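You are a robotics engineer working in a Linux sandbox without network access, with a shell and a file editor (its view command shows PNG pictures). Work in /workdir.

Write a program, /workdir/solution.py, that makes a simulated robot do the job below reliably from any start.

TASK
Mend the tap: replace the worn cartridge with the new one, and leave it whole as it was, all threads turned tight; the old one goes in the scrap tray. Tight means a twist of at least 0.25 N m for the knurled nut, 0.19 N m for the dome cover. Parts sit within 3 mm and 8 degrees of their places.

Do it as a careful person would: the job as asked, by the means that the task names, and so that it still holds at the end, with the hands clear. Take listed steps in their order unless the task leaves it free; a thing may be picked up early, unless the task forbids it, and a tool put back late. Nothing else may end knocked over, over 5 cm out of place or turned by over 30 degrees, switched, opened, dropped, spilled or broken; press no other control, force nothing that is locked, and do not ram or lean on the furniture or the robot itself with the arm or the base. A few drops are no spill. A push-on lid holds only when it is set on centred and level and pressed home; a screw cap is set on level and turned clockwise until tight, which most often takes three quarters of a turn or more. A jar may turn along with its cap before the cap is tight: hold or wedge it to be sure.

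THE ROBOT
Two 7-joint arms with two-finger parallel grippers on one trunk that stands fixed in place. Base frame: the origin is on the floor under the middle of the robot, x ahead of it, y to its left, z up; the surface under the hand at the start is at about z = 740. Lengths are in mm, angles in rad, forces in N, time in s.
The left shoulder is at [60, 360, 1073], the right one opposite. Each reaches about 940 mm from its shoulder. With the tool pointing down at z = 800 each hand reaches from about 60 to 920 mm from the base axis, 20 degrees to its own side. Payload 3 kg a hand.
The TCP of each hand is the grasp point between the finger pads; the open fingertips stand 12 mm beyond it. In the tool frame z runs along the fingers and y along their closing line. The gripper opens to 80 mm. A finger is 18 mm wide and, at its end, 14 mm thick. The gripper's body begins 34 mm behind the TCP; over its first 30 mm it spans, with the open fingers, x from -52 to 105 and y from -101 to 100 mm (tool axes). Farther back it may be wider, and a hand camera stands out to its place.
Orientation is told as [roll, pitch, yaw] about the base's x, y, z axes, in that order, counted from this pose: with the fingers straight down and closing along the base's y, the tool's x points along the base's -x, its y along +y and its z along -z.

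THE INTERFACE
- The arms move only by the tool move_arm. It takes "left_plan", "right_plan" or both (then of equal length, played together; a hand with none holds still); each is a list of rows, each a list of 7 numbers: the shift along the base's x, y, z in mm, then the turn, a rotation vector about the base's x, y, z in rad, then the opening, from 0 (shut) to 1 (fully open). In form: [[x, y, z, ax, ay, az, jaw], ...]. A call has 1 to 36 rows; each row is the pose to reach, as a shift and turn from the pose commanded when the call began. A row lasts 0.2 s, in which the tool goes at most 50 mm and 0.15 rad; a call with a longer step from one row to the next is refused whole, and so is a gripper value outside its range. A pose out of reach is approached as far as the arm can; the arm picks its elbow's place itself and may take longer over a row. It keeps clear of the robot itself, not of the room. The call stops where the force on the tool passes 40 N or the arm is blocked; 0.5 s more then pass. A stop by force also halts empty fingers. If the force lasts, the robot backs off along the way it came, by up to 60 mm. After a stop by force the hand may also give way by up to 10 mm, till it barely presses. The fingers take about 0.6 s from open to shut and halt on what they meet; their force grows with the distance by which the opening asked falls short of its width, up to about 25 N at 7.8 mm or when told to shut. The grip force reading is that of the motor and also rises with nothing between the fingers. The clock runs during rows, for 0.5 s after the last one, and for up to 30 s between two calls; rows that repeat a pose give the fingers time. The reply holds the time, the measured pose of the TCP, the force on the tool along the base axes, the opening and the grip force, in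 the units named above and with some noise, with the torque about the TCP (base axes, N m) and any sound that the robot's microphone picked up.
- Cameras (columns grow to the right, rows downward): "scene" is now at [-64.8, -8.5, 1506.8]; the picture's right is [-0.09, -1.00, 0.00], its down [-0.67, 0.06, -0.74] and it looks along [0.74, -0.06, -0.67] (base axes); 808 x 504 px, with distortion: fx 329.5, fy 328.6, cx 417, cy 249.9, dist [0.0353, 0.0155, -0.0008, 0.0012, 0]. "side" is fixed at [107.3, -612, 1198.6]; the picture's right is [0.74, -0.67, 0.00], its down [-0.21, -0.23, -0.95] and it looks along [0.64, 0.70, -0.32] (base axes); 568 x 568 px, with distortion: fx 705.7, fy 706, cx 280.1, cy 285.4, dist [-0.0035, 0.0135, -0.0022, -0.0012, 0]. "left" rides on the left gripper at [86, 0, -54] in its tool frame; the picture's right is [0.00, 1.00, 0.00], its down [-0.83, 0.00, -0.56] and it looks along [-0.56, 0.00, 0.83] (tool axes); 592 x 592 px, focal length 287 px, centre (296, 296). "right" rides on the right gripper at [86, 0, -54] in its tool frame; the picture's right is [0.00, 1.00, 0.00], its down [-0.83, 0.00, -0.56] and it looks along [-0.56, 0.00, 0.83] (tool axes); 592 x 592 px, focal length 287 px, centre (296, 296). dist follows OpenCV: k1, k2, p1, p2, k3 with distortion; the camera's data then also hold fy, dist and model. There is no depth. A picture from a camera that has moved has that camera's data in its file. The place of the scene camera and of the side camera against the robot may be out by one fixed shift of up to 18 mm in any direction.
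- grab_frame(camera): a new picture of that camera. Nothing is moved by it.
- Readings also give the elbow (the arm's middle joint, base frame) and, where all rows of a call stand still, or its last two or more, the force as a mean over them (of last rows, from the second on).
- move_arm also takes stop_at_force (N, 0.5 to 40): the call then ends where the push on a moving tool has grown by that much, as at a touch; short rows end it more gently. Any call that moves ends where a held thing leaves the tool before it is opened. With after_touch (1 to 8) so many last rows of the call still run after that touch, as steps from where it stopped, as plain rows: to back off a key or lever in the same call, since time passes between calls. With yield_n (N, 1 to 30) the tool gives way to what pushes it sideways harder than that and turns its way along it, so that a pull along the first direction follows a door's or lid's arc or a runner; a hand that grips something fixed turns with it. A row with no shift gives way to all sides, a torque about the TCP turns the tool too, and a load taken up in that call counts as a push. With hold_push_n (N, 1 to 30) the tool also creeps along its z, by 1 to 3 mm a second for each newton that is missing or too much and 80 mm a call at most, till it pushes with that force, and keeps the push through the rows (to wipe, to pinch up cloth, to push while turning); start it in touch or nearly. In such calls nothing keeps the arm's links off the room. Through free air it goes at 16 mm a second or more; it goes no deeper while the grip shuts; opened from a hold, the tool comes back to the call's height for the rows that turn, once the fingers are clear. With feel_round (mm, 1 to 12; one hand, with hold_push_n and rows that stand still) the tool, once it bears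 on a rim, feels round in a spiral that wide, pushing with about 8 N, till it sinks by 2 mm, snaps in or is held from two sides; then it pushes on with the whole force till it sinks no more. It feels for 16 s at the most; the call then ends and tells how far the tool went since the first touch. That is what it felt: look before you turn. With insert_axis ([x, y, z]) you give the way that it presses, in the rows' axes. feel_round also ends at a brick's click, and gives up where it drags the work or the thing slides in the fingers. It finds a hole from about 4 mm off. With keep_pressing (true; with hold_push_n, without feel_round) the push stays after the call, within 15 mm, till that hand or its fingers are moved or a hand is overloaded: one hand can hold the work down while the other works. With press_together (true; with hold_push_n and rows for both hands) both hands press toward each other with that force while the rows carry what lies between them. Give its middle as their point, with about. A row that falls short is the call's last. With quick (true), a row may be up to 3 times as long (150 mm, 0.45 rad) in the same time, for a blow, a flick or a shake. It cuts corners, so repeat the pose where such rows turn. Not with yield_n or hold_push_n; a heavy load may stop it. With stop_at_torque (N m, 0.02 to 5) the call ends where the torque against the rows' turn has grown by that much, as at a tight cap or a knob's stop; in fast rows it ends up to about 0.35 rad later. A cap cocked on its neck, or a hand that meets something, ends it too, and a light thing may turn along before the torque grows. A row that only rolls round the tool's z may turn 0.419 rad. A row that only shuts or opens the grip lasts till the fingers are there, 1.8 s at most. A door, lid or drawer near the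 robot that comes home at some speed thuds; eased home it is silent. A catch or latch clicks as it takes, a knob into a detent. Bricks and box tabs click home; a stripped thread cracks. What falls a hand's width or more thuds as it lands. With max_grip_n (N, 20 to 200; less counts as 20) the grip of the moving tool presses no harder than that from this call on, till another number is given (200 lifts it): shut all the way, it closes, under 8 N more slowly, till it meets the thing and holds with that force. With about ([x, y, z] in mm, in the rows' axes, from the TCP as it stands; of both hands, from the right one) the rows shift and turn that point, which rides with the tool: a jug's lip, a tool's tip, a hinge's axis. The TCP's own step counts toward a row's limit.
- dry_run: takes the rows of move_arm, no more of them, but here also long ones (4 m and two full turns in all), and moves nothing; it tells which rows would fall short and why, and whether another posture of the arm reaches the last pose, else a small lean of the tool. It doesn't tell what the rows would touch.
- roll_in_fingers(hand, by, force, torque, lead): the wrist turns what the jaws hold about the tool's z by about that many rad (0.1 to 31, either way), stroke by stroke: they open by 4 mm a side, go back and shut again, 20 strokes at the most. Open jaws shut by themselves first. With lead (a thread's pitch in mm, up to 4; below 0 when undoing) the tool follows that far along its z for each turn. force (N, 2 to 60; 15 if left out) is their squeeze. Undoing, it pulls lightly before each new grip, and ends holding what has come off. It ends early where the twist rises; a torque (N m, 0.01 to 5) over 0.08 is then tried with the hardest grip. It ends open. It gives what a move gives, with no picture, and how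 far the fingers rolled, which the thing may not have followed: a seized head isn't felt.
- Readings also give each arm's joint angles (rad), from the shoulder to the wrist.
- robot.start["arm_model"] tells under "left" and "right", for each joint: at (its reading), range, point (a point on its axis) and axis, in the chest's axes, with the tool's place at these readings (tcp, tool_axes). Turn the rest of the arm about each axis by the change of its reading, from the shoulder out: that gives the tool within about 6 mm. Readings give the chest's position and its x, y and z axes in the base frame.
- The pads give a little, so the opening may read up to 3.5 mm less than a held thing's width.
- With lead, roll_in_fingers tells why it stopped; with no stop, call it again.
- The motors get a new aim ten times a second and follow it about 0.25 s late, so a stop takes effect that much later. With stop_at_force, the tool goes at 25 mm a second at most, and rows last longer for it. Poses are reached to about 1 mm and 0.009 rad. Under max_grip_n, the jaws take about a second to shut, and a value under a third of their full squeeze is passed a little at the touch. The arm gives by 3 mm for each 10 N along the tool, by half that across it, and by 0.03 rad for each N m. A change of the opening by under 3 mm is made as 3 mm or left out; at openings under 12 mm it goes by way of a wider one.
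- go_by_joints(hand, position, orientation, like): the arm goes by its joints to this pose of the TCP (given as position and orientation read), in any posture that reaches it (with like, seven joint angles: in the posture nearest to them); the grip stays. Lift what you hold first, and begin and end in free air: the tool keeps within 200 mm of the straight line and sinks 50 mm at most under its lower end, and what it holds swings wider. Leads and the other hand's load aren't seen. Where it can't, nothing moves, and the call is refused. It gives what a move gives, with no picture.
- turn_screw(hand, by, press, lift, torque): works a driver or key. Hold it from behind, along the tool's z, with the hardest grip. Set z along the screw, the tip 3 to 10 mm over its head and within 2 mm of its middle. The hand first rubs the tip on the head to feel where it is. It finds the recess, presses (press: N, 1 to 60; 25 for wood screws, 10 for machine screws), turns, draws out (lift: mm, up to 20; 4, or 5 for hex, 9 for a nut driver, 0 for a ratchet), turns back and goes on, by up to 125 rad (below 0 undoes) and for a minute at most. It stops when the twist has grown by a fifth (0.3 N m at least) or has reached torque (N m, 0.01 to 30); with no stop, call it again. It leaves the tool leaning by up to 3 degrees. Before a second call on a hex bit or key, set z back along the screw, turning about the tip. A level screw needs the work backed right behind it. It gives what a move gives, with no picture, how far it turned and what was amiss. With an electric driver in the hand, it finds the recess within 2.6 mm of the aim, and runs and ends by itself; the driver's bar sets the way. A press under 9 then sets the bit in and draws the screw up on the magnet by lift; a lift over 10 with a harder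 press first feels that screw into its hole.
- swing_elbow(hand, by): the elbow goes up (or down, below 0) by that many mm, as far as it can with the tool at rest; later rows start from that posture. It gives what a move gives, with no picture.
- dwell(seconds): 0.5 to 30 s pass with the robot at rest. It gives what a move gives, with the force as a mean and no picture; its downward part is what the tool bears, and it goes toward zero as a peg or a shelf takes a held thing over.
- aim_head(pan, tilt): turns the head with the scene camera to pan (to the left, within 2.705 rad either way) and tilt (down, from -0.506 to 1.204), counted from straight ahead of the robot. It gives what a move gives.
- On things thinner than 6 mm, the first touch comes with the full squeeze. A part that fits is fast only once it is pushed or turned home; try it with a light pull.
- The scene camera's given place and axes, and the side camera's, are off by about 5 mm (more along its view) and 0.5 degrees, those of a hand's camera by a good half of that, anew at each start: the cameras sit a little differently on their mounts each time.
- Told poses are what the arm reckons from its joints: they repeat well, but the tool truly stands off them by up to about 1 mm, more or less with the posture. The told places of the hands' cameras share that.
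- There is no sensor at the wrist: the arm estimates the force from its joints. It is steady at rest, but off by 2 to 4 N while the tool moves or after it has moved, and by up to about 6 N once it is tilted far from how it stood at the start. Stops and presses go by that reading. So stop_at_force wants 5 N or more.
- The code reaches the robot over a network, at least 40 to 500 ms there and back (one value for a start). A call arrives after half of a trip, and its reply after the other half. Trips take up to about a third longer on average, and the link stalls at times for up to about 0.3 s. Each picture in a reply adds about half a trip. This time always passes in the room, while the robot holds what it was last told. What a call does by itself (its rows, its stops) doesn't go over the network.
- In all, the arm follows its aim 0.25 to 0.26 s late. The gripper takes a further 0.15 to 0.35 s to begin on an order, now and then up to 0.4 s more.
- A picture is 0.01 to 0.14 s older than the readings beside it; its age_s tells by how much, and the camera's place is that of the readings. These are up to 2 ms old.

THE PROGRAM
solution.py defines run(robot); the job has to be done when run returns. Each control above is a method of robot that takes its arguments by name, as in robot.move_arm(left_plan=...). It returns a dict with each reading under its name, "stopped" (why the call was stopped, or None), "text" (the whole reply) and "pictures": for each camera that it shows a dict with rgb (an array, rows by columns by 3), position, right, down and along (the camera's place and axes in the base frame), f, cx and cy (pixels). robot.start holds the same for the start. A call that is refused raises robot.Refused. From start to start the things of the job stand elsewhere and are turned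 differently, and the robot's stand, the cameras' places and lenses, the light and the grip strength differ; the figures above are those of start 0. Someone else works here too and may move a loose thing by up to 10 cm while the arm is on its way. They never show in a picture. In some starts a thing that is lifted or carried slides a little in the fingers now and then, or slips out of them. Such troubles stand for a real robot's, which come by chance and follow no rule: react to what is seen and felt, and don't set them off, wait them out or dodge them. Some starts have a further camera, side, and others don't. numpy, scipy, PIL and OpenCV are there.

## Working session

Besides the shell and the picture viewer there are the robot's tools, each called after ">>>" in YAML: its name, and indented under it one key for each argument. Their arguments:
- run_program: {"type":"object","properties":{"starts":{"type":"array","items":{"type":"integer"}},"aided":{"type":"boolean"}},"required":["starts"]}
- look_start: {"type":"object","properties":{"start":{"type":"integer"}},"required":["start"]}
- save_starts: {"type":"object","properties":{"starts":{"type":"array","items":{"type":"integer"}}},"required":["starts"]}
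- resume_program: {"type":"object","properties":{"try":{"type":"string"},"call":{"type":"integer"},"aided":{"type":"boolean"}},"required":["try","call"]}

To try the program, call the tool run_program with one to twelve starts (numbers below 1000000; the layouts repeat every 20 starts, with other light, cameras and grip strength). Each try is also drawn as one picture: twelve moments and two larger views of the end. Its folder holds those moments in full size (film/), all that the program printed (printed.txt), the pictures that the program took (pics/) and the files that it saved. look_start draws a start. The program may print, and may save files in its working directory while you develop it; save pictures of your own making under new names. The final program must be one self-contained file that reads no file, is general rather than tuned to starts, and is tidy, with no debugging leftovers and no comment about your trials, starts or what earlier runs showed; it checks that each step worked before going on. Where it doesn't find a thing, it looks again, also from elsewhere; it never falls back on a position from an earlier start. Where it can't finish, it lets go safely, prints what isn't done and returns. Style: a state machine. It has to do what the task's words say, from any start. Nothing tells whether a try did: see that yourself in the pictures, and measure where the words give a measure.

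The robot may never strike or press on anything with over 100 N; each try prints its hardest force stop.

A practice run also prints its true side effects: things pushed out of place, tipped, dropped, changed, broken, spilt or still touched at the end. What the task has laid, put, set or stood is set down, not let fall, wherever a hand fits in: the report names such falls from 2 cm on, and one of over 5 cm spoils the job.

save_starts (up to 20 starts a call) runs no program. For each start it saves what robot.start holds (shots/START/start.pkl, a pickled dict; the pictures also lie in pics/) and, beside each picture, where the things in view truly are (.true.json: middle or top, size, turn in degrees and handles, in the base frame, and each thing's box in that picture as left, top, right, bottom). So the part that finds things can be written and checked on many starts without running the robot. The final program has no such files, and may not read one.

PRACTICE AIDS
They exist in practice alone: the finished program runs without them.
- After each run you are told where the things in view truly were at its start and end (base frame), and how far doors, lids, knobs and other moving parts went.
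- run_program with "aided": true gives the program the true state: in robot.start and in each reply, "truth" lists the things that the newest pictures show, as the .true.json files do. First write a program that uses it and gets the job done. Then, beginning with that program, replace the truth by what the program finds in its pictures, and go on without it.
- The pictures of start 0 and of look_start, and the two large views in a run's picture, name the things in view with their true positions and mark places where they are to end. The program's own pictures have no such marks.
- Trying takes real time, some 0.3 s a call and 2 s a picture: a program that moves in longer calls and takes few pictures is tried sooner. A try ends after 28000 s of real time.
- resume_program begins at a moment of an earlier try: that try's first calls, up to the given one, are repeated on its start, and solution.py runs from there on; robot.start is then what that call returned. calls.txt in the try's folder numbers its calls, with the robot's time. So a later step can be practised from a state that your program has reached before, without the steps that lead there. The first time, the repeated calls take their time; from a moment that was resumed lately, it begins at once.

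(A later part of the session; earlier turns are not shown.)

>>> run_program:
  starts: [1,2,3,4,5,6]
  aided: true

```text
start 1: the program ran to its end; ended at 323 s after 119 calls; force stops 2, the hardest at 44 N; side effects: mt tap is still touched; picture: runs/014_start1/film.png
truly, at the start (base frame, mm): new cartridge middle [721.0, -97.0, 788.0], turned -50.0 degrees; dome cover middle [690.0, 45.0, 869.0], turned -90.0 degrees; mixer lever middle [651.0, 45.0, 902.0], turned -90.0 degrees; scrap top [670.0, -285.0, 756.0], turned -90.0 degrees; scrap tray middle [670.0, -285.0, 766.0], turned -90.0 degrees; old mixer tap middle [626.0, 45.0, 810.0], turned -90.0 degrees; grey work shorts middle [899.0, -229.0, 773.0], its own corners (two of the hem, then the upper outer ends) [[853.0, -219.0, 741.0], [862.0, -348.0, 741.0], [966.0, -348.0, 746.0], [992.0, -199.0, 742.0]], the middle of its top edge [919.0, -305.0, 741.0], 18% lying open
truly, at the end (base frame, mm): new cartridge middle [719.0, -96.0, 788.0], turned -50.0 degrees; knurled nut middle [580.0, 220.0, 759.0], turned -90.0 degrees; dome cover middle [682.0, 215.0, 764.0], turned -90.0 degrees; mixer lever middle [641.0, 315.0, 769.0], turned -90.0 degrees; worn cartridge middle [664.0, -289.0, 792.0], turned -89.0 degrees; scrap top [670.0, -285.0, 756.0], turned -90.0 degrees; old mixer tap middle [626.0, 45.0, 810.0], turned -90.0 degrees; tap kit board middle [620.0, 45.0, 746.0], turned -90.0 degrees; scrap tray middle [670.0, -285.0, 766.0], turned -90.0 degrees; grey work shorts middle [899.0, -229.0, 773.0], its own corners (two of the hem, then the upper outer ends) [[853.0, -219.0, 741.0], [862.0, -348.0, 741.0], [966.0, -348.0, 746.0], [992.0, -199.0, 742.0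]], the middle of its top edge [919.0, -305.0, 741.0], 18% lying open; tap leaflet middle [913.0, 196.0, 873.0], turned -88.0 degrees; folded work shorts middle [652.0, -586.0, 764.0], turned -89.0 degrees; folded work shorts middle [634.0, -601.0, 748.0], turned -91.0 degrees
925.0] -90.0 0 rel [  0.2  -0.4 -15.1] op 24.0 t 262.8
   look worn_low worn seen [504.0, -25.0, 802.0] -90.0 0 rel [  0.3   1.1 -16.4] op 24.0 t 264.6
down t 266.9 [505.4, -25.4, 816.5] e [ 0.4 -0.4 16.5] [0.005, -0.007, 0.007] F [-1.0, -2.2, -1.9] Mz -0.05 op 24.0 36.3 ['stopped in row 6 (left hand): the force on the tool changed by as much']
   look worn_parked worn seen [504.0, -28.0, 788.0] -89.0 0 rel [  1.5  -3.3 -91.3] op 40.8 t 269.6
   look worn_far worn seen [504.0, -28.0, 788.0] -89.0 0 rel [ -39.5   -0.9 -161.1] op 48.0 t 278.8
   look worn_near worn seen [504.0, -28.0, 788.0] -89.0 0 rel [-40.4  -1.2 -71.8] op 48.0 t 280.5
go t 283.3 [505.6, -27.5, 817.2] e [0.1 0.5 3.2] [0.003, 0.0, 0.002] F [0.0, -0.9, -0.8] Mz 0.09 op 48.0 0.0 ['stopped in row 2 (right hand): the force on the tool passed its limit ']
   look worn_around worn seen [504.0, -28.0, 788.0] -89.0 0 rel [ -1.3  -3.  -25.1] op 48.0 t 284.6
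grip t 286.9 [506.2, -25.9, 813.2] e [0.7 2.1 8.9] [0.044, -0.017, 0.012] F [-6.0, -4.7, 17.9] Mz 0.31 op 23.5 37.8 
   look worn_lifted worn seen [501.0, -29.0, 810.0] -90.0 5 rel [ -2.   -1.  -23.6] op 23.5 t 288.0
   look tray tray seen [670.0, -285.0, 766.0] -90.0 0 rel [   0.8    0.6 -174.6] op 23.5 t 292.5
   look worn_carried worn seen [665.0, -287.0, 916.0] -90.0 5 rel [ -2.7  -1.8 -24.2] op 23.5 t 293.7
   look worn_low worn seen [666.0, -286.0, 797.0] -90.0 5 rel [ -2.1  -1.6 -25.1] op 23.5 t 295.6
down t 298.2 [670.4, -285.0, 818.1] e [ 0.4  0.  14.1] [-0.002, 0.003, 0.0] F [-0.3, -1.4, -0.5] Mz -0.05 op 23.5 36.7 ['stopped in row 8 (right hand): the force on the tool changed by as muc']
   look worn_parked worn seen [664.0, -289.0, 792.0] -89.0 0 rel [ -3.2  -4.3 -87.3] op 40.3 t 300.8
   look new_far new seen [721.0, -97.0, 788.0] -50.0 0 rel [ -32.6  -33.  -166.4] op 49.0 t 311.0
   look new_near new seen [721.0, -97.0, 788.0] -50.0 0 rel [-32.3 -33.4 -76.5] op 49.0 t 312.8
go t 316.8 [713.7, -69.6, 835.6] e [-8.4 26.4 31.3] [-0.038, -0.019, 0.253] F [-4.5, 1.6, 4.4] Mz -0.03 op 48.7 0.1 ['stopped in row 2 (left hand): the force on the tool passed its limit a']
   look new_around new seen [719.0, -97.0, 788.0] -50.0 0 rel [ -1.3 -25.4 -48.6] op 48.7 t 316.8
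grip t 319.1 [713.6, -69.6, 835.4] e [-0.1  0.  -0.2] [-0.037, -0.017, 0.253] F [-2.9, 1.2, -0.4] Mz -0.03 op 0.0 25.9 
LOST new 319.1
   look lost new seen [719.0, -96.0, 788.0] -50.0 0 rel [ -0.8 -24.5 -48.3] op 0.0 t 319.1
[('new cartridge', [719.0, -96.0, 788.0], -50.0, 0)]

start 2: the program ran to its end; ended at 599 s after 206 calls; force stops 0; side effects: none; picture: runs/014_start2/film.png
truly, at the start (base frame, mm): new cartridge middle [510.0, -59.0, 788.0], turned 30.0 degrees; dome cover middle [640.0, 145.0, 869.0], turned -90.0 degrees; mixer lever middle [601.0, 145.0, 902.0], turned -90.0 degrees; scrap top [620.0, -185.0, 756.0], turned -90.0 degrees; scrap tray middle [620.0, -185.0, 766.0], turned -90.0 degrees; grey work shorts middle [849.0, -129.0, 773.0], its own corners (two of the hem, then the upper outer ends) [[803.0, -119.0, 741.0], [812.0, -248.0, 741.0], [916.0, -247.0, 746.0], [942.0, -99.0, 742.0]], the middle of its top edge [869.0, -205.0, 741.0], 18% lying open; old mixer tap middle [576.0, 145.0, 810.0], turned -90.0 degrees; folded work shorts middle [602.0, -486.0, 764.0], turned -89.0 degrees; tap kit board middle [570.0, 145.0, 746.0], turned -90.0 degrees
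truly, at the end (base frame, mm): new cartridge middle [639.0, 146.0, 866.0], turned -90.0 degrees; dome cover middle [640.0, 146.0, 869.0], turned -90.0 degrees; mixer lever middle [601.0, 146.0, 902.0], turned -90.0 degrees; worn cartridge middle [605.0, -171.0, 792.0], turned -89.0 degrees; scrap top [620.0, -185.0, 756.0], turned -90.0 degrees; old mixer tap middle [576.0, 146.0, 810.0], turned -90.0 degrees; tap kit board middle [570.0, 145.0, 746.0], turned -90.0 degrees; folded work shorts middle [602.0, -486.0, 764.0], turned -89.0 degrees; folded work shorts middle [584.0, -500.0, 748.0], turned -91.0 degrees; tap leaflet middle [863.0, 231.0, 873.0], turned -89.0 degrees
315.0, 764.0] -89.0 0 rel [-39.8   0.1 -95.8] op 79.6 t 472.9
   look dome_around dome seen [631.0, 315.0, 764.0] -89.0 0 rel [-0.2 -0.1 -1.7] op 79.6 t 476.4
grip t 478.4 [631.1, 315.2, 765.6] e [ 0.1  0.2 -0.2] [-0.003, 0.0, 0.002] F [0.1, 0.6, 0.2] Mz 0.2 op 55.1 40.1 
   look dome_lifted dome seen [630.0, 316.0, 794.0] -89.0 0 rel [-0.8  0.7 -1.4] op 55.1 t 479.4
   look dome_taplook dome seen [710.0, 146.0, 925.0] -89.0 0 rel [-0.8  0.  -0.9] op 55.1 t 482.7
   look dome_over dome seen [641.0, 146.0, 920.0] -89.0 0 rel [-0.5  0.4 -1.2] op 55.1 t 485.5
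near t 487.6 [640.5, 145.7, 918.4] e [-0.5 -0.4 -0.1] [-0.002, -0.001, 0.002] F [1.2, -1.3, -0.8] Mz 0.13 op 55.1 40.2 
fit t 494.5 [641.2, 145.9, 872.7] e [ 0.2 -0.2  2.2] [-0.002, 0.0, 0.002] F [-0.5, 0.4, 4.6] Mz 0.24 op 55.1 40.3 
   look dome_fitted dome seen [641.0, 146.0, 872.0] -89.0 0 rel [-0.2  0.1 -0.7] op 55.1 t 494.5
roll_in_fingers t 545.0 [640.1, 146.3, 870.4] e [0. 0. 0.] [-0.003, -0.014, -2.122] F [1.0, -1.3, 0.9] Mz 0.14 op 69.5 0.0 ['fingers rolled: 12.322', 'strokes: 6', 'stopped: the twist at the wrist rose to the torque asked for']
twist 1.15
   look dome_tight dome seen [640.0, 146.0, 869.0] -90.0 0 rel [ 0.2  0.1 -1.3] op 68.4 t 550.1
   look lever_far lever seen [591.0, 416.0, 769.0] -90.0 0 rel [ -40.     1.4 -181.1] op 68.0 t 559.6
   look lever_near lever seen [591.0, 416.0, 769.0] -90.0 0 rel [-39.6   0.8 -90.8] op 68.0 t 561.1
   look lever_around lever seen [591.0, 416.0, 769.0] -90.0 0 rel [ 0.3 -0.7  0.9] op 68.0 t 564.8
grip t 566.8 [630.0, 416.7, 768.1] e [-0.3  0.7  0.6] [-0.002, 0.001, 0.003] F [0.9, 0.1, 3.5] Mz 0.23 op 43.6 40.3 
   look lever_lifted lever seen [591.0, 416.0, 798.0] -89.0 0 rel [0.3 0.4 1.1] op 43.6 t 567.8
   look lever_taplook lever seen [671.0, 145.0, 928.0] -90.0 1 rel [ 0.2 -0.3  0.6] op 43.6 t 571.7
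   look lever_over lever seen [601.0, 147.0, 924.0] -90.0 1 rel [0.1 0.7 0.9] op 43.6 t 575.2
near t 576.5 [640.1, 146.6, 920.0] e [ 0.1  0.6 -0.2] [-0.005, -0.005, -0.016] F [1.2, -0.2, -0.2] Mz 0.15 op 43.6 40.4 
fit t 579.9 [640.6, 145.9, 902.3] e [ 0.6 -0.1  3.1] [-0.005, -0.005, -0.016] F [-1.5, 0.3, 4.0] Mz 0.13 op 43.6 40.2 
   look lever_fitted lever seen [601.0, 146.0, 903.0] -90.0 1 rel [-0.3  0.1  0.7] op 43.6 t 579.9
go t 592.7 [640.1, 146.1, 923.4] e [0.1 0.1 8.4] [-0.003, -0.004, -0.015] F [-5.2, 2.2, 17.3] Mz 0.26 op 0.0 30.6 ['heard: snap']
   look end lever seen [601.0, 146.0, 902.0] -90.0 0 rel [  1.2   0.  -47.4] op 79.6 t 596.8

start 3: the program ran to its end; ended at 468 s after 59 calls; force stops 0; side effects: none; picture: runs/014_start3/film.png
truly, at the start (base frame, mm): new cartridge middle [652.0, -70.0, 788.0], turned 70.0 degrees; dome cover middle [640.0, 95.0, 869.0], turned -90.0 degrees; mixer lever middle [601.0, 95.0, 902.0], turned -90.0 degrees; scrap top [523.0, -198.0, 756.0], turned 173.0 degrees; scrap tray middle [523.0, -198.0, 766.0], turned 173.0 degrees; old mixer tap middle [576.0, 95.0, 810.0], turned -90.0 degrees; tap kit board middle [570.0, 95.0, 746.0], turned -90.0 degrees; tap leaflet middle [848.0, 248.0, 873.0], turned -89.0 degrees; grey work shorts middle [849.0, -179.0, 773.0], its own corners (two of the hem, then the upper outer ends) [[803.0, -169.0, 741.0], [812.0, -298.0, 741.0], [916.0, -298.0, 746.0], [942.0, -149.0, 742.0]], the middle of its top edge [869.0, -255.0, 741.0], 18% lying open; folded work shorts middle [602.0, -536.0, 764.0], turned -89.0 degrees
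truly, at the end (base frame, mm): new cartridge middle [652.0, -70.0, 788.0], turned 70.0 degrees; knurled nut middle [624.0, 113.0, 869.0], turned -163.0 degrees; dome cover middle [630.0, 265.0, 764.0], turned -89.0 degrees; mixer lever middle [591.0, 365.0, 769.0], turned -90.0 degrees; worn cartridge middle [622.0, 112.0, 866.0], turned -70.0 degrees; scrap top [523.0, -198.0, 756.0], turned 173.0 degrees; old mixer tap middle [562.0, 96.0, 810.0], turned -75.0 degrees; tap kit board middle [570.0, 95.0, 746.0], turned -90.0 degrees; tap leaflet middle [848.0, 248.0, 873.0], turned -89.0 degrees; scrap tray middle [523.0, -198.0, 766.0], turned 173.0 degrees; grey work shorts middle [849.0, -179.0, 773.0], its own corners (two of the hem, then the upper outer ends) [[803.0, -169.0, 741.0], [812.0, -298.0, 741.0], [916.0, -298.0, 746.0], [942.0, -149.0, 742.0]], the middle of its top edge [869.0, -255.0, 741.0], 18% lying open; folded work shorts middle [602.0, -536.0, 764.0], turned -89.0 degrees; folded work shorts middle [584.0, -551.0, 748.0], turned -91.0 degrees
.3 41.9 ['stopped in row 15 (left hand): the force on the tool changed by as muc']
   look lever_parked lever seen [591.0, 365.0, 769.0] -90.0 0 rel [  -0.3   -0.3 -110.9] op 60.2 t 38.5
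roll_in_fingers t 117.3 [639.9, 95.3, 877.7] e [0. 0. 0.] [-0.012, 0.002, 1.754] F [-2.3, -0.1, -1.8] Mz -0.06 op 55.0 25.6 ['fingers rolled: -14.329', 'strokes: 7', 'stopped: it has come off its thread and is still held']
   look dome_loose dome seen [640.0, 95.0, 877.0] 11.0 0 rel [-0.3 -0.  -0.7] op 55.0 t 117.3
lift t 119.2 [639.5, 95.2, 925.6] e [-0.4 -0.1  0.1] [-0.012, 0.002, 1.754] F [-1.7, 1.2, -1.0] Mz -0.13 op 55.0 42.3 
   look dome_off dome seen [640.0, 95.0, 924.0] 12.0 0 rel [-0.3 -0.4 -1.6] op 55.0 t 119.2
   look dome_carried dome seen [630.0, 266.0, 925.0] -89.0 0 rel [-0.2  0.9 -1.2] op 55.0 t 122.6
   look dome_low dome seen [629.0, 265.0, 779.0] -89.0 0 rel [-0.7  0.2 -0.4] op 55.0 t 124.5
down t 128.3 [630.0, 264.8, 765.7] e [ 0.  -0.2  4.2] [-0.004, 0.0, -0.001] F [-1.0, 0.9, 0.3] Mz -0.05 op 55.0 42.0 ['stopped in row 15 (left hand): the force on the tool changed by as muc']
   look dome_parked dome seen [630.0, 265.0, 764.0] -89.0 0 rel [   0.   -0. -116.] op 71.0 t 131.2
roll_in_fingers t 202.2 [640.3, 94.8, 873.8] e [0. 0. 0.] [0.012, 0.009, 1.749] F [-1.8, 0.9, -0.1] Mz 0.0 op 73.2 0.1 ['fingers rolled: -14.312', 'strokes: 6']
roll_in_fingers t 291.5 [640.0, 95.2, 876.5] e [0. 0. 0.] [-0.009, -0.025, -1.925] F [-0.2, -0.1, -0.6] Mz 0.06 op 72.7 0.1 ['fingers rolled: -10.385', 'strokes: 8', 'stopped: it turns too hard, or the strokes slip, at about 1.04 N m']
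roll_in_fingers t 362.5 [639.8, 99.1, 881.7] e [0. 0. 0.] [0.019, 0.009, 1.895] F [-2.1, 0.1, -2.2] Mz -0.06 op 72.0 0.1 ['fingers rolled: -13.282', 'strokes: 7']
roll_in_fingers t 463.4 [656.2, 120.0, 886.1] e [0. 0. 0.] [-0.014, 0.021, 0.243] F [-2.0, -0.3, 1.2] Mz -0.03 op 0.0 31.9 ['fingers rolled: -12.479', 'strokes: 7', 'stopped: the grip shut on nothing']
   MOVED tap [576.0, 95.0, 810.0] -90.0 -> [562.0, 96.0, 810.0] -75.0
   look nut_loose nut seen [624.0, 113.0, 869.0] -163.0 0 rel [-32.6   1.2 -17.8] op 0.0 t 463.4
lift t 465.0 [655.8, 120.0, 925.3] e [-0.4  0.   0.3] [-0.014, 0.021, 0.243] F [-2.2, -0.1, 0.2] Mz -0.1 op 0.0 32.2 
   look nut_off nut seen [624.0, 113.0, 869.0] -163.0 0 rel [-31.4   1.7 -57. ] op 0.0 t 465.0
LOST nut 465.0
   look lost nut seen [624.0, 113.0, 869.0] -163.0 0 rel [-31.4   1.7 -57. ] op 0.0 t 465.0
[('knurled nut', [624.0, 113.0, 869.0], -163.0, 0)]

start 4: the program ran to its end; ended at 580 s after 210 calls; force stops 0; side effects: none; picture: runs/014_start4/film.png
truly, at the start (base frame, mm): new cartridge middle [604.0, -46.0, 788.0], turned 177.0 degrees; dome cover middle [590.0, 95.0, 869.0], turned -90.0 degrees; mixer lever middle [551.0, 95.0, 902.0], turned -90.0 degrees; scrap top [570.0, -235.0, 756.0], turned -90.0 degrees; old mixer tap middle [526.0, 95.0, 810.0], turned -90.0 degrees; tap kit board middle [520.0, 95.0, 746.0], turned -90.0 degrees; scrap tray middle [570.0, -235.0, 766.0], turned -90.0 degrees; tap leaflet middle [800.0, 214.0, 873.0], turned -90.0 degrees
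truly, at the end (base frame, mm): new cartridge middle [587.0, 95.0, 866.0], turned -92.0 degrees; dome cover middle [589.0, 95.0, 869.0], turned 89.0 degrees; mixer lever middle [549.0, 96.0, 902.0], turned -91.0 degrees; worn cartridge middle [556.0, -220.0, 792.0], turned -90.0 degrees; scrap top [570.0, -235.0, 756.0], turned -90.0 degrees; old mixer tap middle [525.0, 96.0, 810.0], turned -91.0 degrees; tap kit board middle [520.0, 95.0, 746.0], turned -90.0 degrees; folded work shorts middle [552.0, -536.0, 764.0], turned -89.0 degrees; tap leaflet middle [800.0, 214.0, 873.0], turned -90.0 degrees; folded work shorts middle [534.0, -551.0, 748.0], turned -91.0 degrees; scrap tray middle [570.0, -235.0, 766.0], turned -90.0 degrees
me_near dome seen [579.0, 264.0, 764.0] 91.0 0 rel [-40.5   0.2 -96. ] op 79.6 t 449.6
   look dome_around dome seen [579.0, 264.0, 764.0] 91.0 0 rel [-0.2  0.3 -1.3] op 79.6 t 453.1
grip t 455.2 [579.2, 263.7, 765.2] e [ 0.2 -0.3 -0.6] [0.003, -0.005, -0.002] F [-0.3, -0.1, 2.3] Mz 0.21 op 55.0 43.6 
   look dome_lifted dome seen [578.0, 263.0, 795.0] 91.0 0 rel [-0.6 -0.8  0.4] op 55.0 t 456.2
   look dome_taplook dome seen [660.0, 94.0, 924.0] 91.0 0 rel [-0.7 -0.  -1.3] op 55.0 t 459.6
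   look dome_over dome seen [590.0, 95.0, 921.0] 91.0 0 rel [ 0.   0.2 -0.5] op 55.0 t 461.7
near t 463.0 [590.3, 94.9, 918.9] e [ 0.3 -0.1  0.4] [0.003, 0.002, -0.002] F [1.4, -1.3, 1.2] Mz 0.15 op 55.0 42.6 
fit t 470.0 [590.7, 95.4, 872.4] e [0.7 0.4 1.9] [0.003, 0.002, -0.002] F [2.5, 4.2, 5.6] Mz 0.18 op 55.0 43.0 
   look dome_fitted dome seen [590.0, 95.0, 872.0] 91.0 0 rel [-0.7 -0.4 -0.4] op 55.0 t 470.0
roll_in_fingers t 521.3 [590.1, 96.6, 869.1] e [0. 0. 0.] [0.004, 0.009, -2.136] F [2.6, -1.7, -1.4] Mz 0.11 op 69.4 0.1 ['fingers rolled: 12.497', 'strokes: 6', 'stopped: the twist at the wrist rose to the torque asked for']
twist 0.33
   look dome_tight dome seen [589.0, 95.0, 869.0] 89.0 0 rel [ 2.  -0.1 -0. ] op 67.5 t 526.6
   look lever_far lever seen [540.0, 365.0, 769.0] -90.0 0 rel [ -40.1    1.  -180.7] op 67.5 t 537.1
   look lever_near lever seen [540.0, 365.0, 769.0] -90.0 0 rel [-41.3   0.3 -91.1] op 67.5 t 538.4
   look lever_around lever seen [540.0, 365.0, 769.0] -90.0 0 rel [-1.2  0.4  1.7] op 67.5 t 542.0
grip t 544.3 [580.5, 364.5, 767.5] e [ 1.2 -0.5  0. ] [0.0, 0.0, 0.002] F [2.6, 0.4, 1.6] Mz 0.23 op 43.3 43.1 
   look lever_lifted lever seen [540.0, 364.0, 798.0] -90.0 0 rel [-0.8 -0.3  1.1] op 43.3 t 545.3
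   look lever_taplook lever seen [620.0, 94.0, 929.0] -91.0 0 rel [ 0.4 -0.1  2.2] op 43.3 t 550.0
   look lever_over lever seen [549.0, 96.0, 925.0] -91.0 0 rel [-0.7 -0.2  1.3] op 43.3 t 551.9
near t 553.3 [589.1, 95.4, 920.2] e [0.1 0.5 0. ] [-0.004, 0.003, -0.014] F [0.8, -0.9, 0.5] Mz 0.18 op 43.3 43.0 
fit t 556.7 [589.4, 94.9, 902.0] e [0.4 0.  2.8] [-0.004, 0.002, -0.014] F [0.9, 0.3, 6.0] Mz 0.34 op 43.3 43.1 
   look lever_fitted lever seen [550.0, 96.0, 903.0] -91.0 0 rel [-0.1  0.4  1. ] op 43.3 t 556.7
go t 572.0 [589.6, 94.4, 924.3] e [ 0.6 -0.5 13.3] [-0.005, -0.004, -0.014] F [-5.5, 1.3, 30.1] Mz 0.13 op 0.0 31.0 ['heard: snap']
   look end lever seen [549.0, 96.0, 902.0] -91.0 0 rel [ -1.8   1.4 -47.2] op 79.6 t 577.7

start 5: the program ran to its end; ended at 601 s after 232 calls; force stops 0; side effects: none; picture: runs/014_start5/film.png
truly, at the start (base frame, mm): new cartridge middle [565.0, -155.0, 788.0], turned 151.0 degrees; dome cover middle [690.0, 95.0, 869.0], turned -90.0 degrees; mixer lever middle [651.0, 95.0, 902.0], turned -90.0 degrees; scrap top [670.0, -235.0, 756.0], turned -90.0 degrees; old mixer tap middle [626.0, 95.0, 810.0], turned -90.0 degrees; tap kit board middle [620.0, 95.0, 746.0], turned -90.0 degrees; scrap tray middle [670.0, -235.0, 766.0], turned -90.0 degrees
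truly, at the end (base frame, mm): new cartridge middle [691.0, 95.0, 866.0], turned -91.0 degrees; dome cover middle [692.0, 96.0, 869.0], turned -90.0 degrees; mixer lever middle [653.0, 95.0, 902.0], turned -90.0 degrees; worn cartridge middle [667.0, -238.0, 792.0], turned -91.0 degrees; scrap top [670.0, -235.0, 756.0], turned -90.0 degrees; old mixer tap middle [628.0, 96.0, 810.0], turned -90.0 degrees; tap kit board middle [620.0, 95.0, 746.0], turned -90.0 degrees; folded work shorts middle [652.0, -536.0, 764.0], turned -89.0 degrees; folded work shorts middle [634.0, -550.0, 748.0], turned -91.0 degrees
 -89.0 0 rel [ 0.5 -1.4 -0.9] op 55.0 t 484.7
   look dome_over dome seen [692.0, 94.0, 921.0] -89.0 0 rel [ 0.7 -0.6 -0.5] op 55.0 t 488.2
near t 489.6 [691.4, 94.6, 918.3] e [ 0.4 -0.4 -0.2] [-0.003, 0.002, 0.004] F [1.1, -1.2, 0.2] Mz -0.13 op 55.0 27.4 
fit t 495.5 [690.8, 95.2, 884.2] e [-0.2  0.2 13.7] [0.0, 0.003, 0.006] F [1.5, -0.5, 1.1] Mz 0.06 op 55.0 27.0 ['stopped in row 27 (left hand): the force on the tool changed by as muc']
move_arm t 498.5 [690.4, 95.9, 872.9] e [0. 0. 0.] [0.0, 0.003, 0.006] F [0.5, -0.9, 1.0] Mz 0.05 op 55.0 27.5 ['the left tool went since the first touch: [-0.6, 0.7, -11.2]', 'stopped in row 4 (left hand): it sank and bears again, or is held from']
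fit2 t 499.4 [690.4, 95.9, 872.9] e [0.  0.  2.4] [0.0, 0.003, 0.006] F [-0.9, -0.3, 4.4] Mz 0.04 op 55.0 26.8 
   look dome_fitted dome seen [691.0, 95.0, 872.0] -89.0 0 rel [ 0.6 -0.9 -0.9] op 55.0 t 499.4
roll_in_fingers t 548.6 [692.6, 95.4, 869.8] e [0. 0. 0.] [-0.009, 0.003, -2.089] F [1.0, -0.4, 0.8] Mz -0.17 op 70.3 0.0 ['fingers rolled: 12.322', 'strokes: 6', 'stopped: the twist at the wrist rose to the torque asked for']
twist 0.68
   look dome_tight dome seen [692.0, 96.0, 869.0] -90.0 0 rel [-0.5 -0.7 -0.7] op 68.2 t 553.8
   look lever_far lever seen [641.0, 364.0, 769.0] -90.0 0 rel [ -39.7    0.8 -181.1] op 68.0 t 563.0
   look lever_near lever seen [641.0, 364.0, 769.0] -90.0 0 rel [-40.2   0.4 -91.5] op 68.0 t 564.4
   look lever_around lever seen [641.0, 364.0, 769.0] -90.0 0 rel [0. 0. 2.] op 68.0 t 568.0
grip t 570.0 [680.3, 364.0, 767.1] e [ 0.   0.  -0.4] [0.0, -0.002, 0.002] F [-0.1, -0.4, 1.6] Mz -0.17 op 43.5 27.2 
   look lever_lifted lever seen [641.0, 364.0, 799.0] -91.0 0 rel [ 0.3 -0.9  2.2] op 43.5 t 571.0
   look lever_taplook lever seen [723.0, 97.0, 929.0] -90.0 0 rel [ 0.8 -0.6  1.5] op 43.5 t 574.7
   look lever_over lever seen [652.0, 95.0, 924.0] -90.0 0 rel [-0.2 -1.   1.1] op 43.5 t 576.7
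near t 578.0 [691.8, 96.0, 919.8] e [-0.2 -0.  -0.4] [-0.003, -0.004, 0.018] F [0.3, -0.8, 0.0] Mz 0.02 op 43.5 27.0 
fit t 581.4 [692.3, 95.7, 901.5] e [ 0.3 -0.3  2.3] [-0.003, -0.004, 0.018] F [0.4, 0.1, 4.9] Mz -0.24 op 43.5 27.0 
   look lever_fitted lever seen [653.0, 95.0, 903.0] -90.0 0 rel [-0.  -0.7  1.5] op 43.5 t 581.4
go t 594.1 [691.8, 96.1, 924.5] e [-0.2  0.1  9.5] [-0.002, -0.004, 0.018] F [-7.3, 2.9, 17.8] Mz -0.05 op 0.0 18.4 ['heard: snap']
   look end lever seen [653.0, 95.0, 902.0] -90.0 0 rel [  0.6  -1.6 -47.5] op 79.9 t 598.3

start 6: the program ran to its end; ended at 560 s after 210 calls; force stops 0; side effects: none; picture: runs/014_start6/film.png
truly, at the start (base frame, mm): new cartridge middle [434.0, 36.0, 788.0], turned -102.0 degrees; dome cover middle [590.0, 245.0, 869.0], turned -90.0 degrees; mixer lever middle [551.0, 245.0, 902.0], turned -90.0 degrees; scrap top [570.0, 43.0, 756.0], turned -46.0 degrees; old mixer tap middle [526.0, 245.0, 810.0], turned -90.0 degrees; scrap tray middle [570.0, 43.0, 766.0], turned -46.0 degrees; tap kit board middle [520.0, 245.0, 746.0], turned -90.0 degrees
truly, at the end (base frame, mm): new cartridge middle [591.0, 247.0, 866.0], turned -90.0 degrees; dome cover middle [592.0, 247.0, 869.0], turned -91.0 degrees; mixer lever middle [553.0, 247.0, 902.0], turned -90.0 degrees; worn cartridge middle [553.0, 55.0, 792.0], turned -90.0 degrees; scrap top [570.0, 43.0, 756.0], turned -46.0 degrees; old mixer tap middle [528.0, 247.0, 810.0], turned -90.0 degrees; tap kit board middle [520.0, 245.0, 746.0], turned -90.0 degrees; folded work shorts middle [552.0, -386.0, 764.0], turned -89.0 degrees; folded work shorts middle [534.0, -400.0, 748.0], turned -91.0 degrees; tap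 leaflet middle [818.0, 376.0, 873.0], turned -92.0 degrees; scrap tray middle [570.0, 43.0, 766.0], turned -46.0 degrees
seen [580.0, 416.0, 764.0] -88.0 0 rel [-39.7  -0.7 -96.3] op 80.0 t 437.8
   look dome_around dome seen [580.0, 416.0, 764.0] -88.0 0 rel [ 0.  -0.3 -1.8] op 80.0 t 441.5
grip t 443.6 [579.8, 416.3, 765.6] e [-0.2  0.3 -0.2] [0.001, 0.0, -0.002] F [0.0, 1.6, 1.0] Mz 0.07 op 54.9 34.2 
   look dome_lifted dome seen [579.0, 417.0, 794.0] -88.0 0 rel [-0.6  0.8 -1.3] op 54.9 t 444.5
   look dome_taplook dome seen [661.0, 248.0, 924.0] -88.0 0 rel [ 0.2  0.4 -1.5] op 54.9 t 447.9
   look dome_over dome seen [591.0, 248.0, 921.0] -88.0 0 rel [ 0.3  0.9 -0.7] op 54.9 t 449.8
near t 451.1 [590.8, 247.3, 918.8] e [-0.2  0.2  0.3] [0.001, 0.0, -0.002] F [-0.5, 0.6, 0.8] Mz 0.0 op 54.9 34.1 
fit t 458.1 [591.0, 245.9, 872.6] e [ 0.  -1.2  2.1] [0.0, 0.0, -0.002] F [0.2, -2.3, 4.9] Mz 0.17 op 54.9 34.4 
   look dome_fitted dome seen [591.0, 247.0, 872.0] -88.0 0 rel [-0.   1.1 -0.6] op 54.9 t 458.1
roll_in_fingers t 508.3 [591.6, 245.4, 869.7] e [0. 0. 0.] [-0.002, 0.003, -2.119] F [1.2, 1.3, 1.1] Mz 0.05 op 69.4 0.1 ['fingers rolled: 12.322', 'strokes: 6', 'stopped: the twist at the wrist rose to the torque asked for']
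twist 1.04
   look dome_tight dome seen [592.0, 247.0, 869.0] -91.0 0 rel [-1.4 -0.6 -0.6] op 68.2 t 513.4
   look lever_far lever seen [541.0, 516.0, 769.0] -90.0 0 rel [ -40.4    0.7 -180.9] op 67.9 t 522.7
   look lever_near lever seen [541.0, 516.0, 769.0] -90.0 0 rel [-40.2   0.2 -90.5] op 67.9 t 524.0
   look lever_around lever seen [541.0, 516.0, 769.0] -90.0 0 rel [-0.2 -0.1  1.6] op 67.9 t 527.5
grip t 529.5 [580.5, 516.2, 767.3] e [ 0.2  0.2 -0.2] [0.0, -0.002, 0.003] F [-0.2, 1.3, -0.6] Mz 0.13 op 43.4 34.6 
   look lever_lifted lever seen [541.0, 516.0, 798.0] -89.0 0 rel [-0.2  0.7  1.4] op 43.4 t 530.5
   look lever_taplook lever seen [624.0, 247.0, 928.0] -90.0 0 rel [0.9 1.  0.8] op 43.4 t 534.4
   look lever_over lever seen [553.0, 248.0, 924.0] -90.0 0 rel [0.4 1.3 1.1] op 43.4 t 536.4
near t 537.9 [592.2, 245.6, 920.4] e [ 0.2 -0.1  0.2] [0.002, -0.002, -0.018] F [-0.1, 1.3, -0.1] Mz 0.03 op 43.4 34.2 
fit t 541.3 [591.8, 246.0, 901.7] e [-0.2  0.3  2.5] [0.002, -0.002, -0.018] F [-2.2, 1.5, 4.1] Mz 0.08 op 43.4 34.1 
   look lever_fitted lever seen [553.0, 247.0, 903.0] -90.0 0 rel [0.5 1.  1.3] op 43.4 t 541.3
go t 554.5 [592.0, 246.4, 924.5] e [ 0.  -0.6  9.5] [0.0, -0.004, -0.017] F [-6.4, 3.0, 21.5] Mz 0.05 op 0.0 25.6 ['heard: snap']
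   look end lever seen [553.0, 247.0, 902.0] -90.0 0 rel [  1.2   0.3 -47.7] op 80.0 t 558.6
```

```bash
cd /workdir; for d in $(ls -d runs/* | tail -6); do echo == $d; grep -c . $d/printed.txt; grep -E "LOST|MOVED|twist [0-9-]|pop|snap|relay|Error|fit2|^\[" $d/printed.txt | cut -c1-200; done
```

```text
== runs/014_start1
54
pull t 27.0 [692.4, 43.7, 916.0] e [ 2.4 -1.3  7. ] [-0.005, -0.01, 0.002] F [-3.0, 2.4, 2.2] Mz -0.26 op 43.4 36.9 ['heard: pop']
relay
LOST new 319.1
[('new cartridge', [719.0, -96.0, 788.0], -50.0, 0)]
== runs/014_start2
84
pull t 27.5 [640.1, 145.1, 908.9] e [ 0.1  0.1 -0.1] [0.002, -0.002, -0.004] F [0.8, 1.1, -1.7] Mz -0.06 op 43.6 40.1 ['heard: pop']
twist 0.36
twist 1.15
go t 592.7 [640.1, 146.1, 923.4] e [0.1 0.1 8.4] [-0.003, -0.004, -0.015] F [-5.2, 2.2, 17.3] Mz 0.26 op 0.0 30.6 ['heard: snap']
== runs/014_start3
29
pull t 26.0 [640.8, 94.1, 912.5] e [ 0.8 -0.9  3.5] [-0.003, -0.007, 0.002] F [-4.5, -0.3, -2.6] Mz 0.04 op 43.3 41.9 ['heard: pop']
   MOVED tap [576.0, 95.0, 810.0] -90.0 -> [562.0, 96.0, 810.0] -75.0
LOST nut 465.0
[('knurled nut', [624.0, 113.0, 869.0], -163.0, 0)]
== runs/014_start4
85
pull t 25.6 [590.7, 94.4, 909.8] e [ 0.7 -0.6  0.8] [0.002, -0.003, 0.004] F [0.2, 0.9, -2.4] Mz 0.27 op 43.3 42.7 ['heard: pop']
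twist 0.67
twist 0.33
go t 572.0 [589.6, 94.4, 924.3] e [ 0.6 -0.5 13.3] [-0.005, -0.004, -0.014] F [-5.5, 1.3, 30.1] Mz 0.13 op 0.0 31.0 ['heard: snap']
== runs/014_start5
96
pull t 23.9 [690.3, 94.7, 909.5] e [ 0.3 -0.3  0.5] [-0.001, 0.0, 0.0] F [-0.9, -0.2, -1.5] Mz -0.15 op 43.5 27.2 ['heard: pop']
relay
twist 0.14
fit2 t 499.4 [690.4, 95.9, 872.9] e [0.  0.  2.4] [0.0, 0.003, 0.006] F [-0.9, -0.3, 4.4] Mz 0.04 op 55.0 26.8 
twist 0.68
go t 594.1 [691.8, 96.1, 924.5] e [-0.2  0.1  9.5] [-0.002, -0.004, 0.018] F [-7.3, 2.9, 17.8] Mz -0.05 op 0.0 18.4 ['heard: snap']
== runs/014_start6
87
pull t 26.0 [590.5, 244.9, 912.0] e [ 0.5 -0.1  0. ] [0.0, -0.002, 0.0] F [-2.8, 0.4, -2.0] Mz 0.01 op 43.4 34.0 ['heard: pop']
fit2 t 313.4 [592.5, 244.8, 882.0] e [ 0.  -0.1  2. ] [0.0, -0.016, 0.146] F [-8.6, 5.7, 14.3] Mz 0.08 op 23.9 33.7 
twist 0.48
twist 1.04
go t 554.5 [592.0, 246.4, 924.5] e [ 0.  -0.6  9.5] [0.0, -0.004, -0.017] F [-6.4, 3.0, 21.5] Mz 0.05 op 0.0 25.6 ['heard: snap']
```

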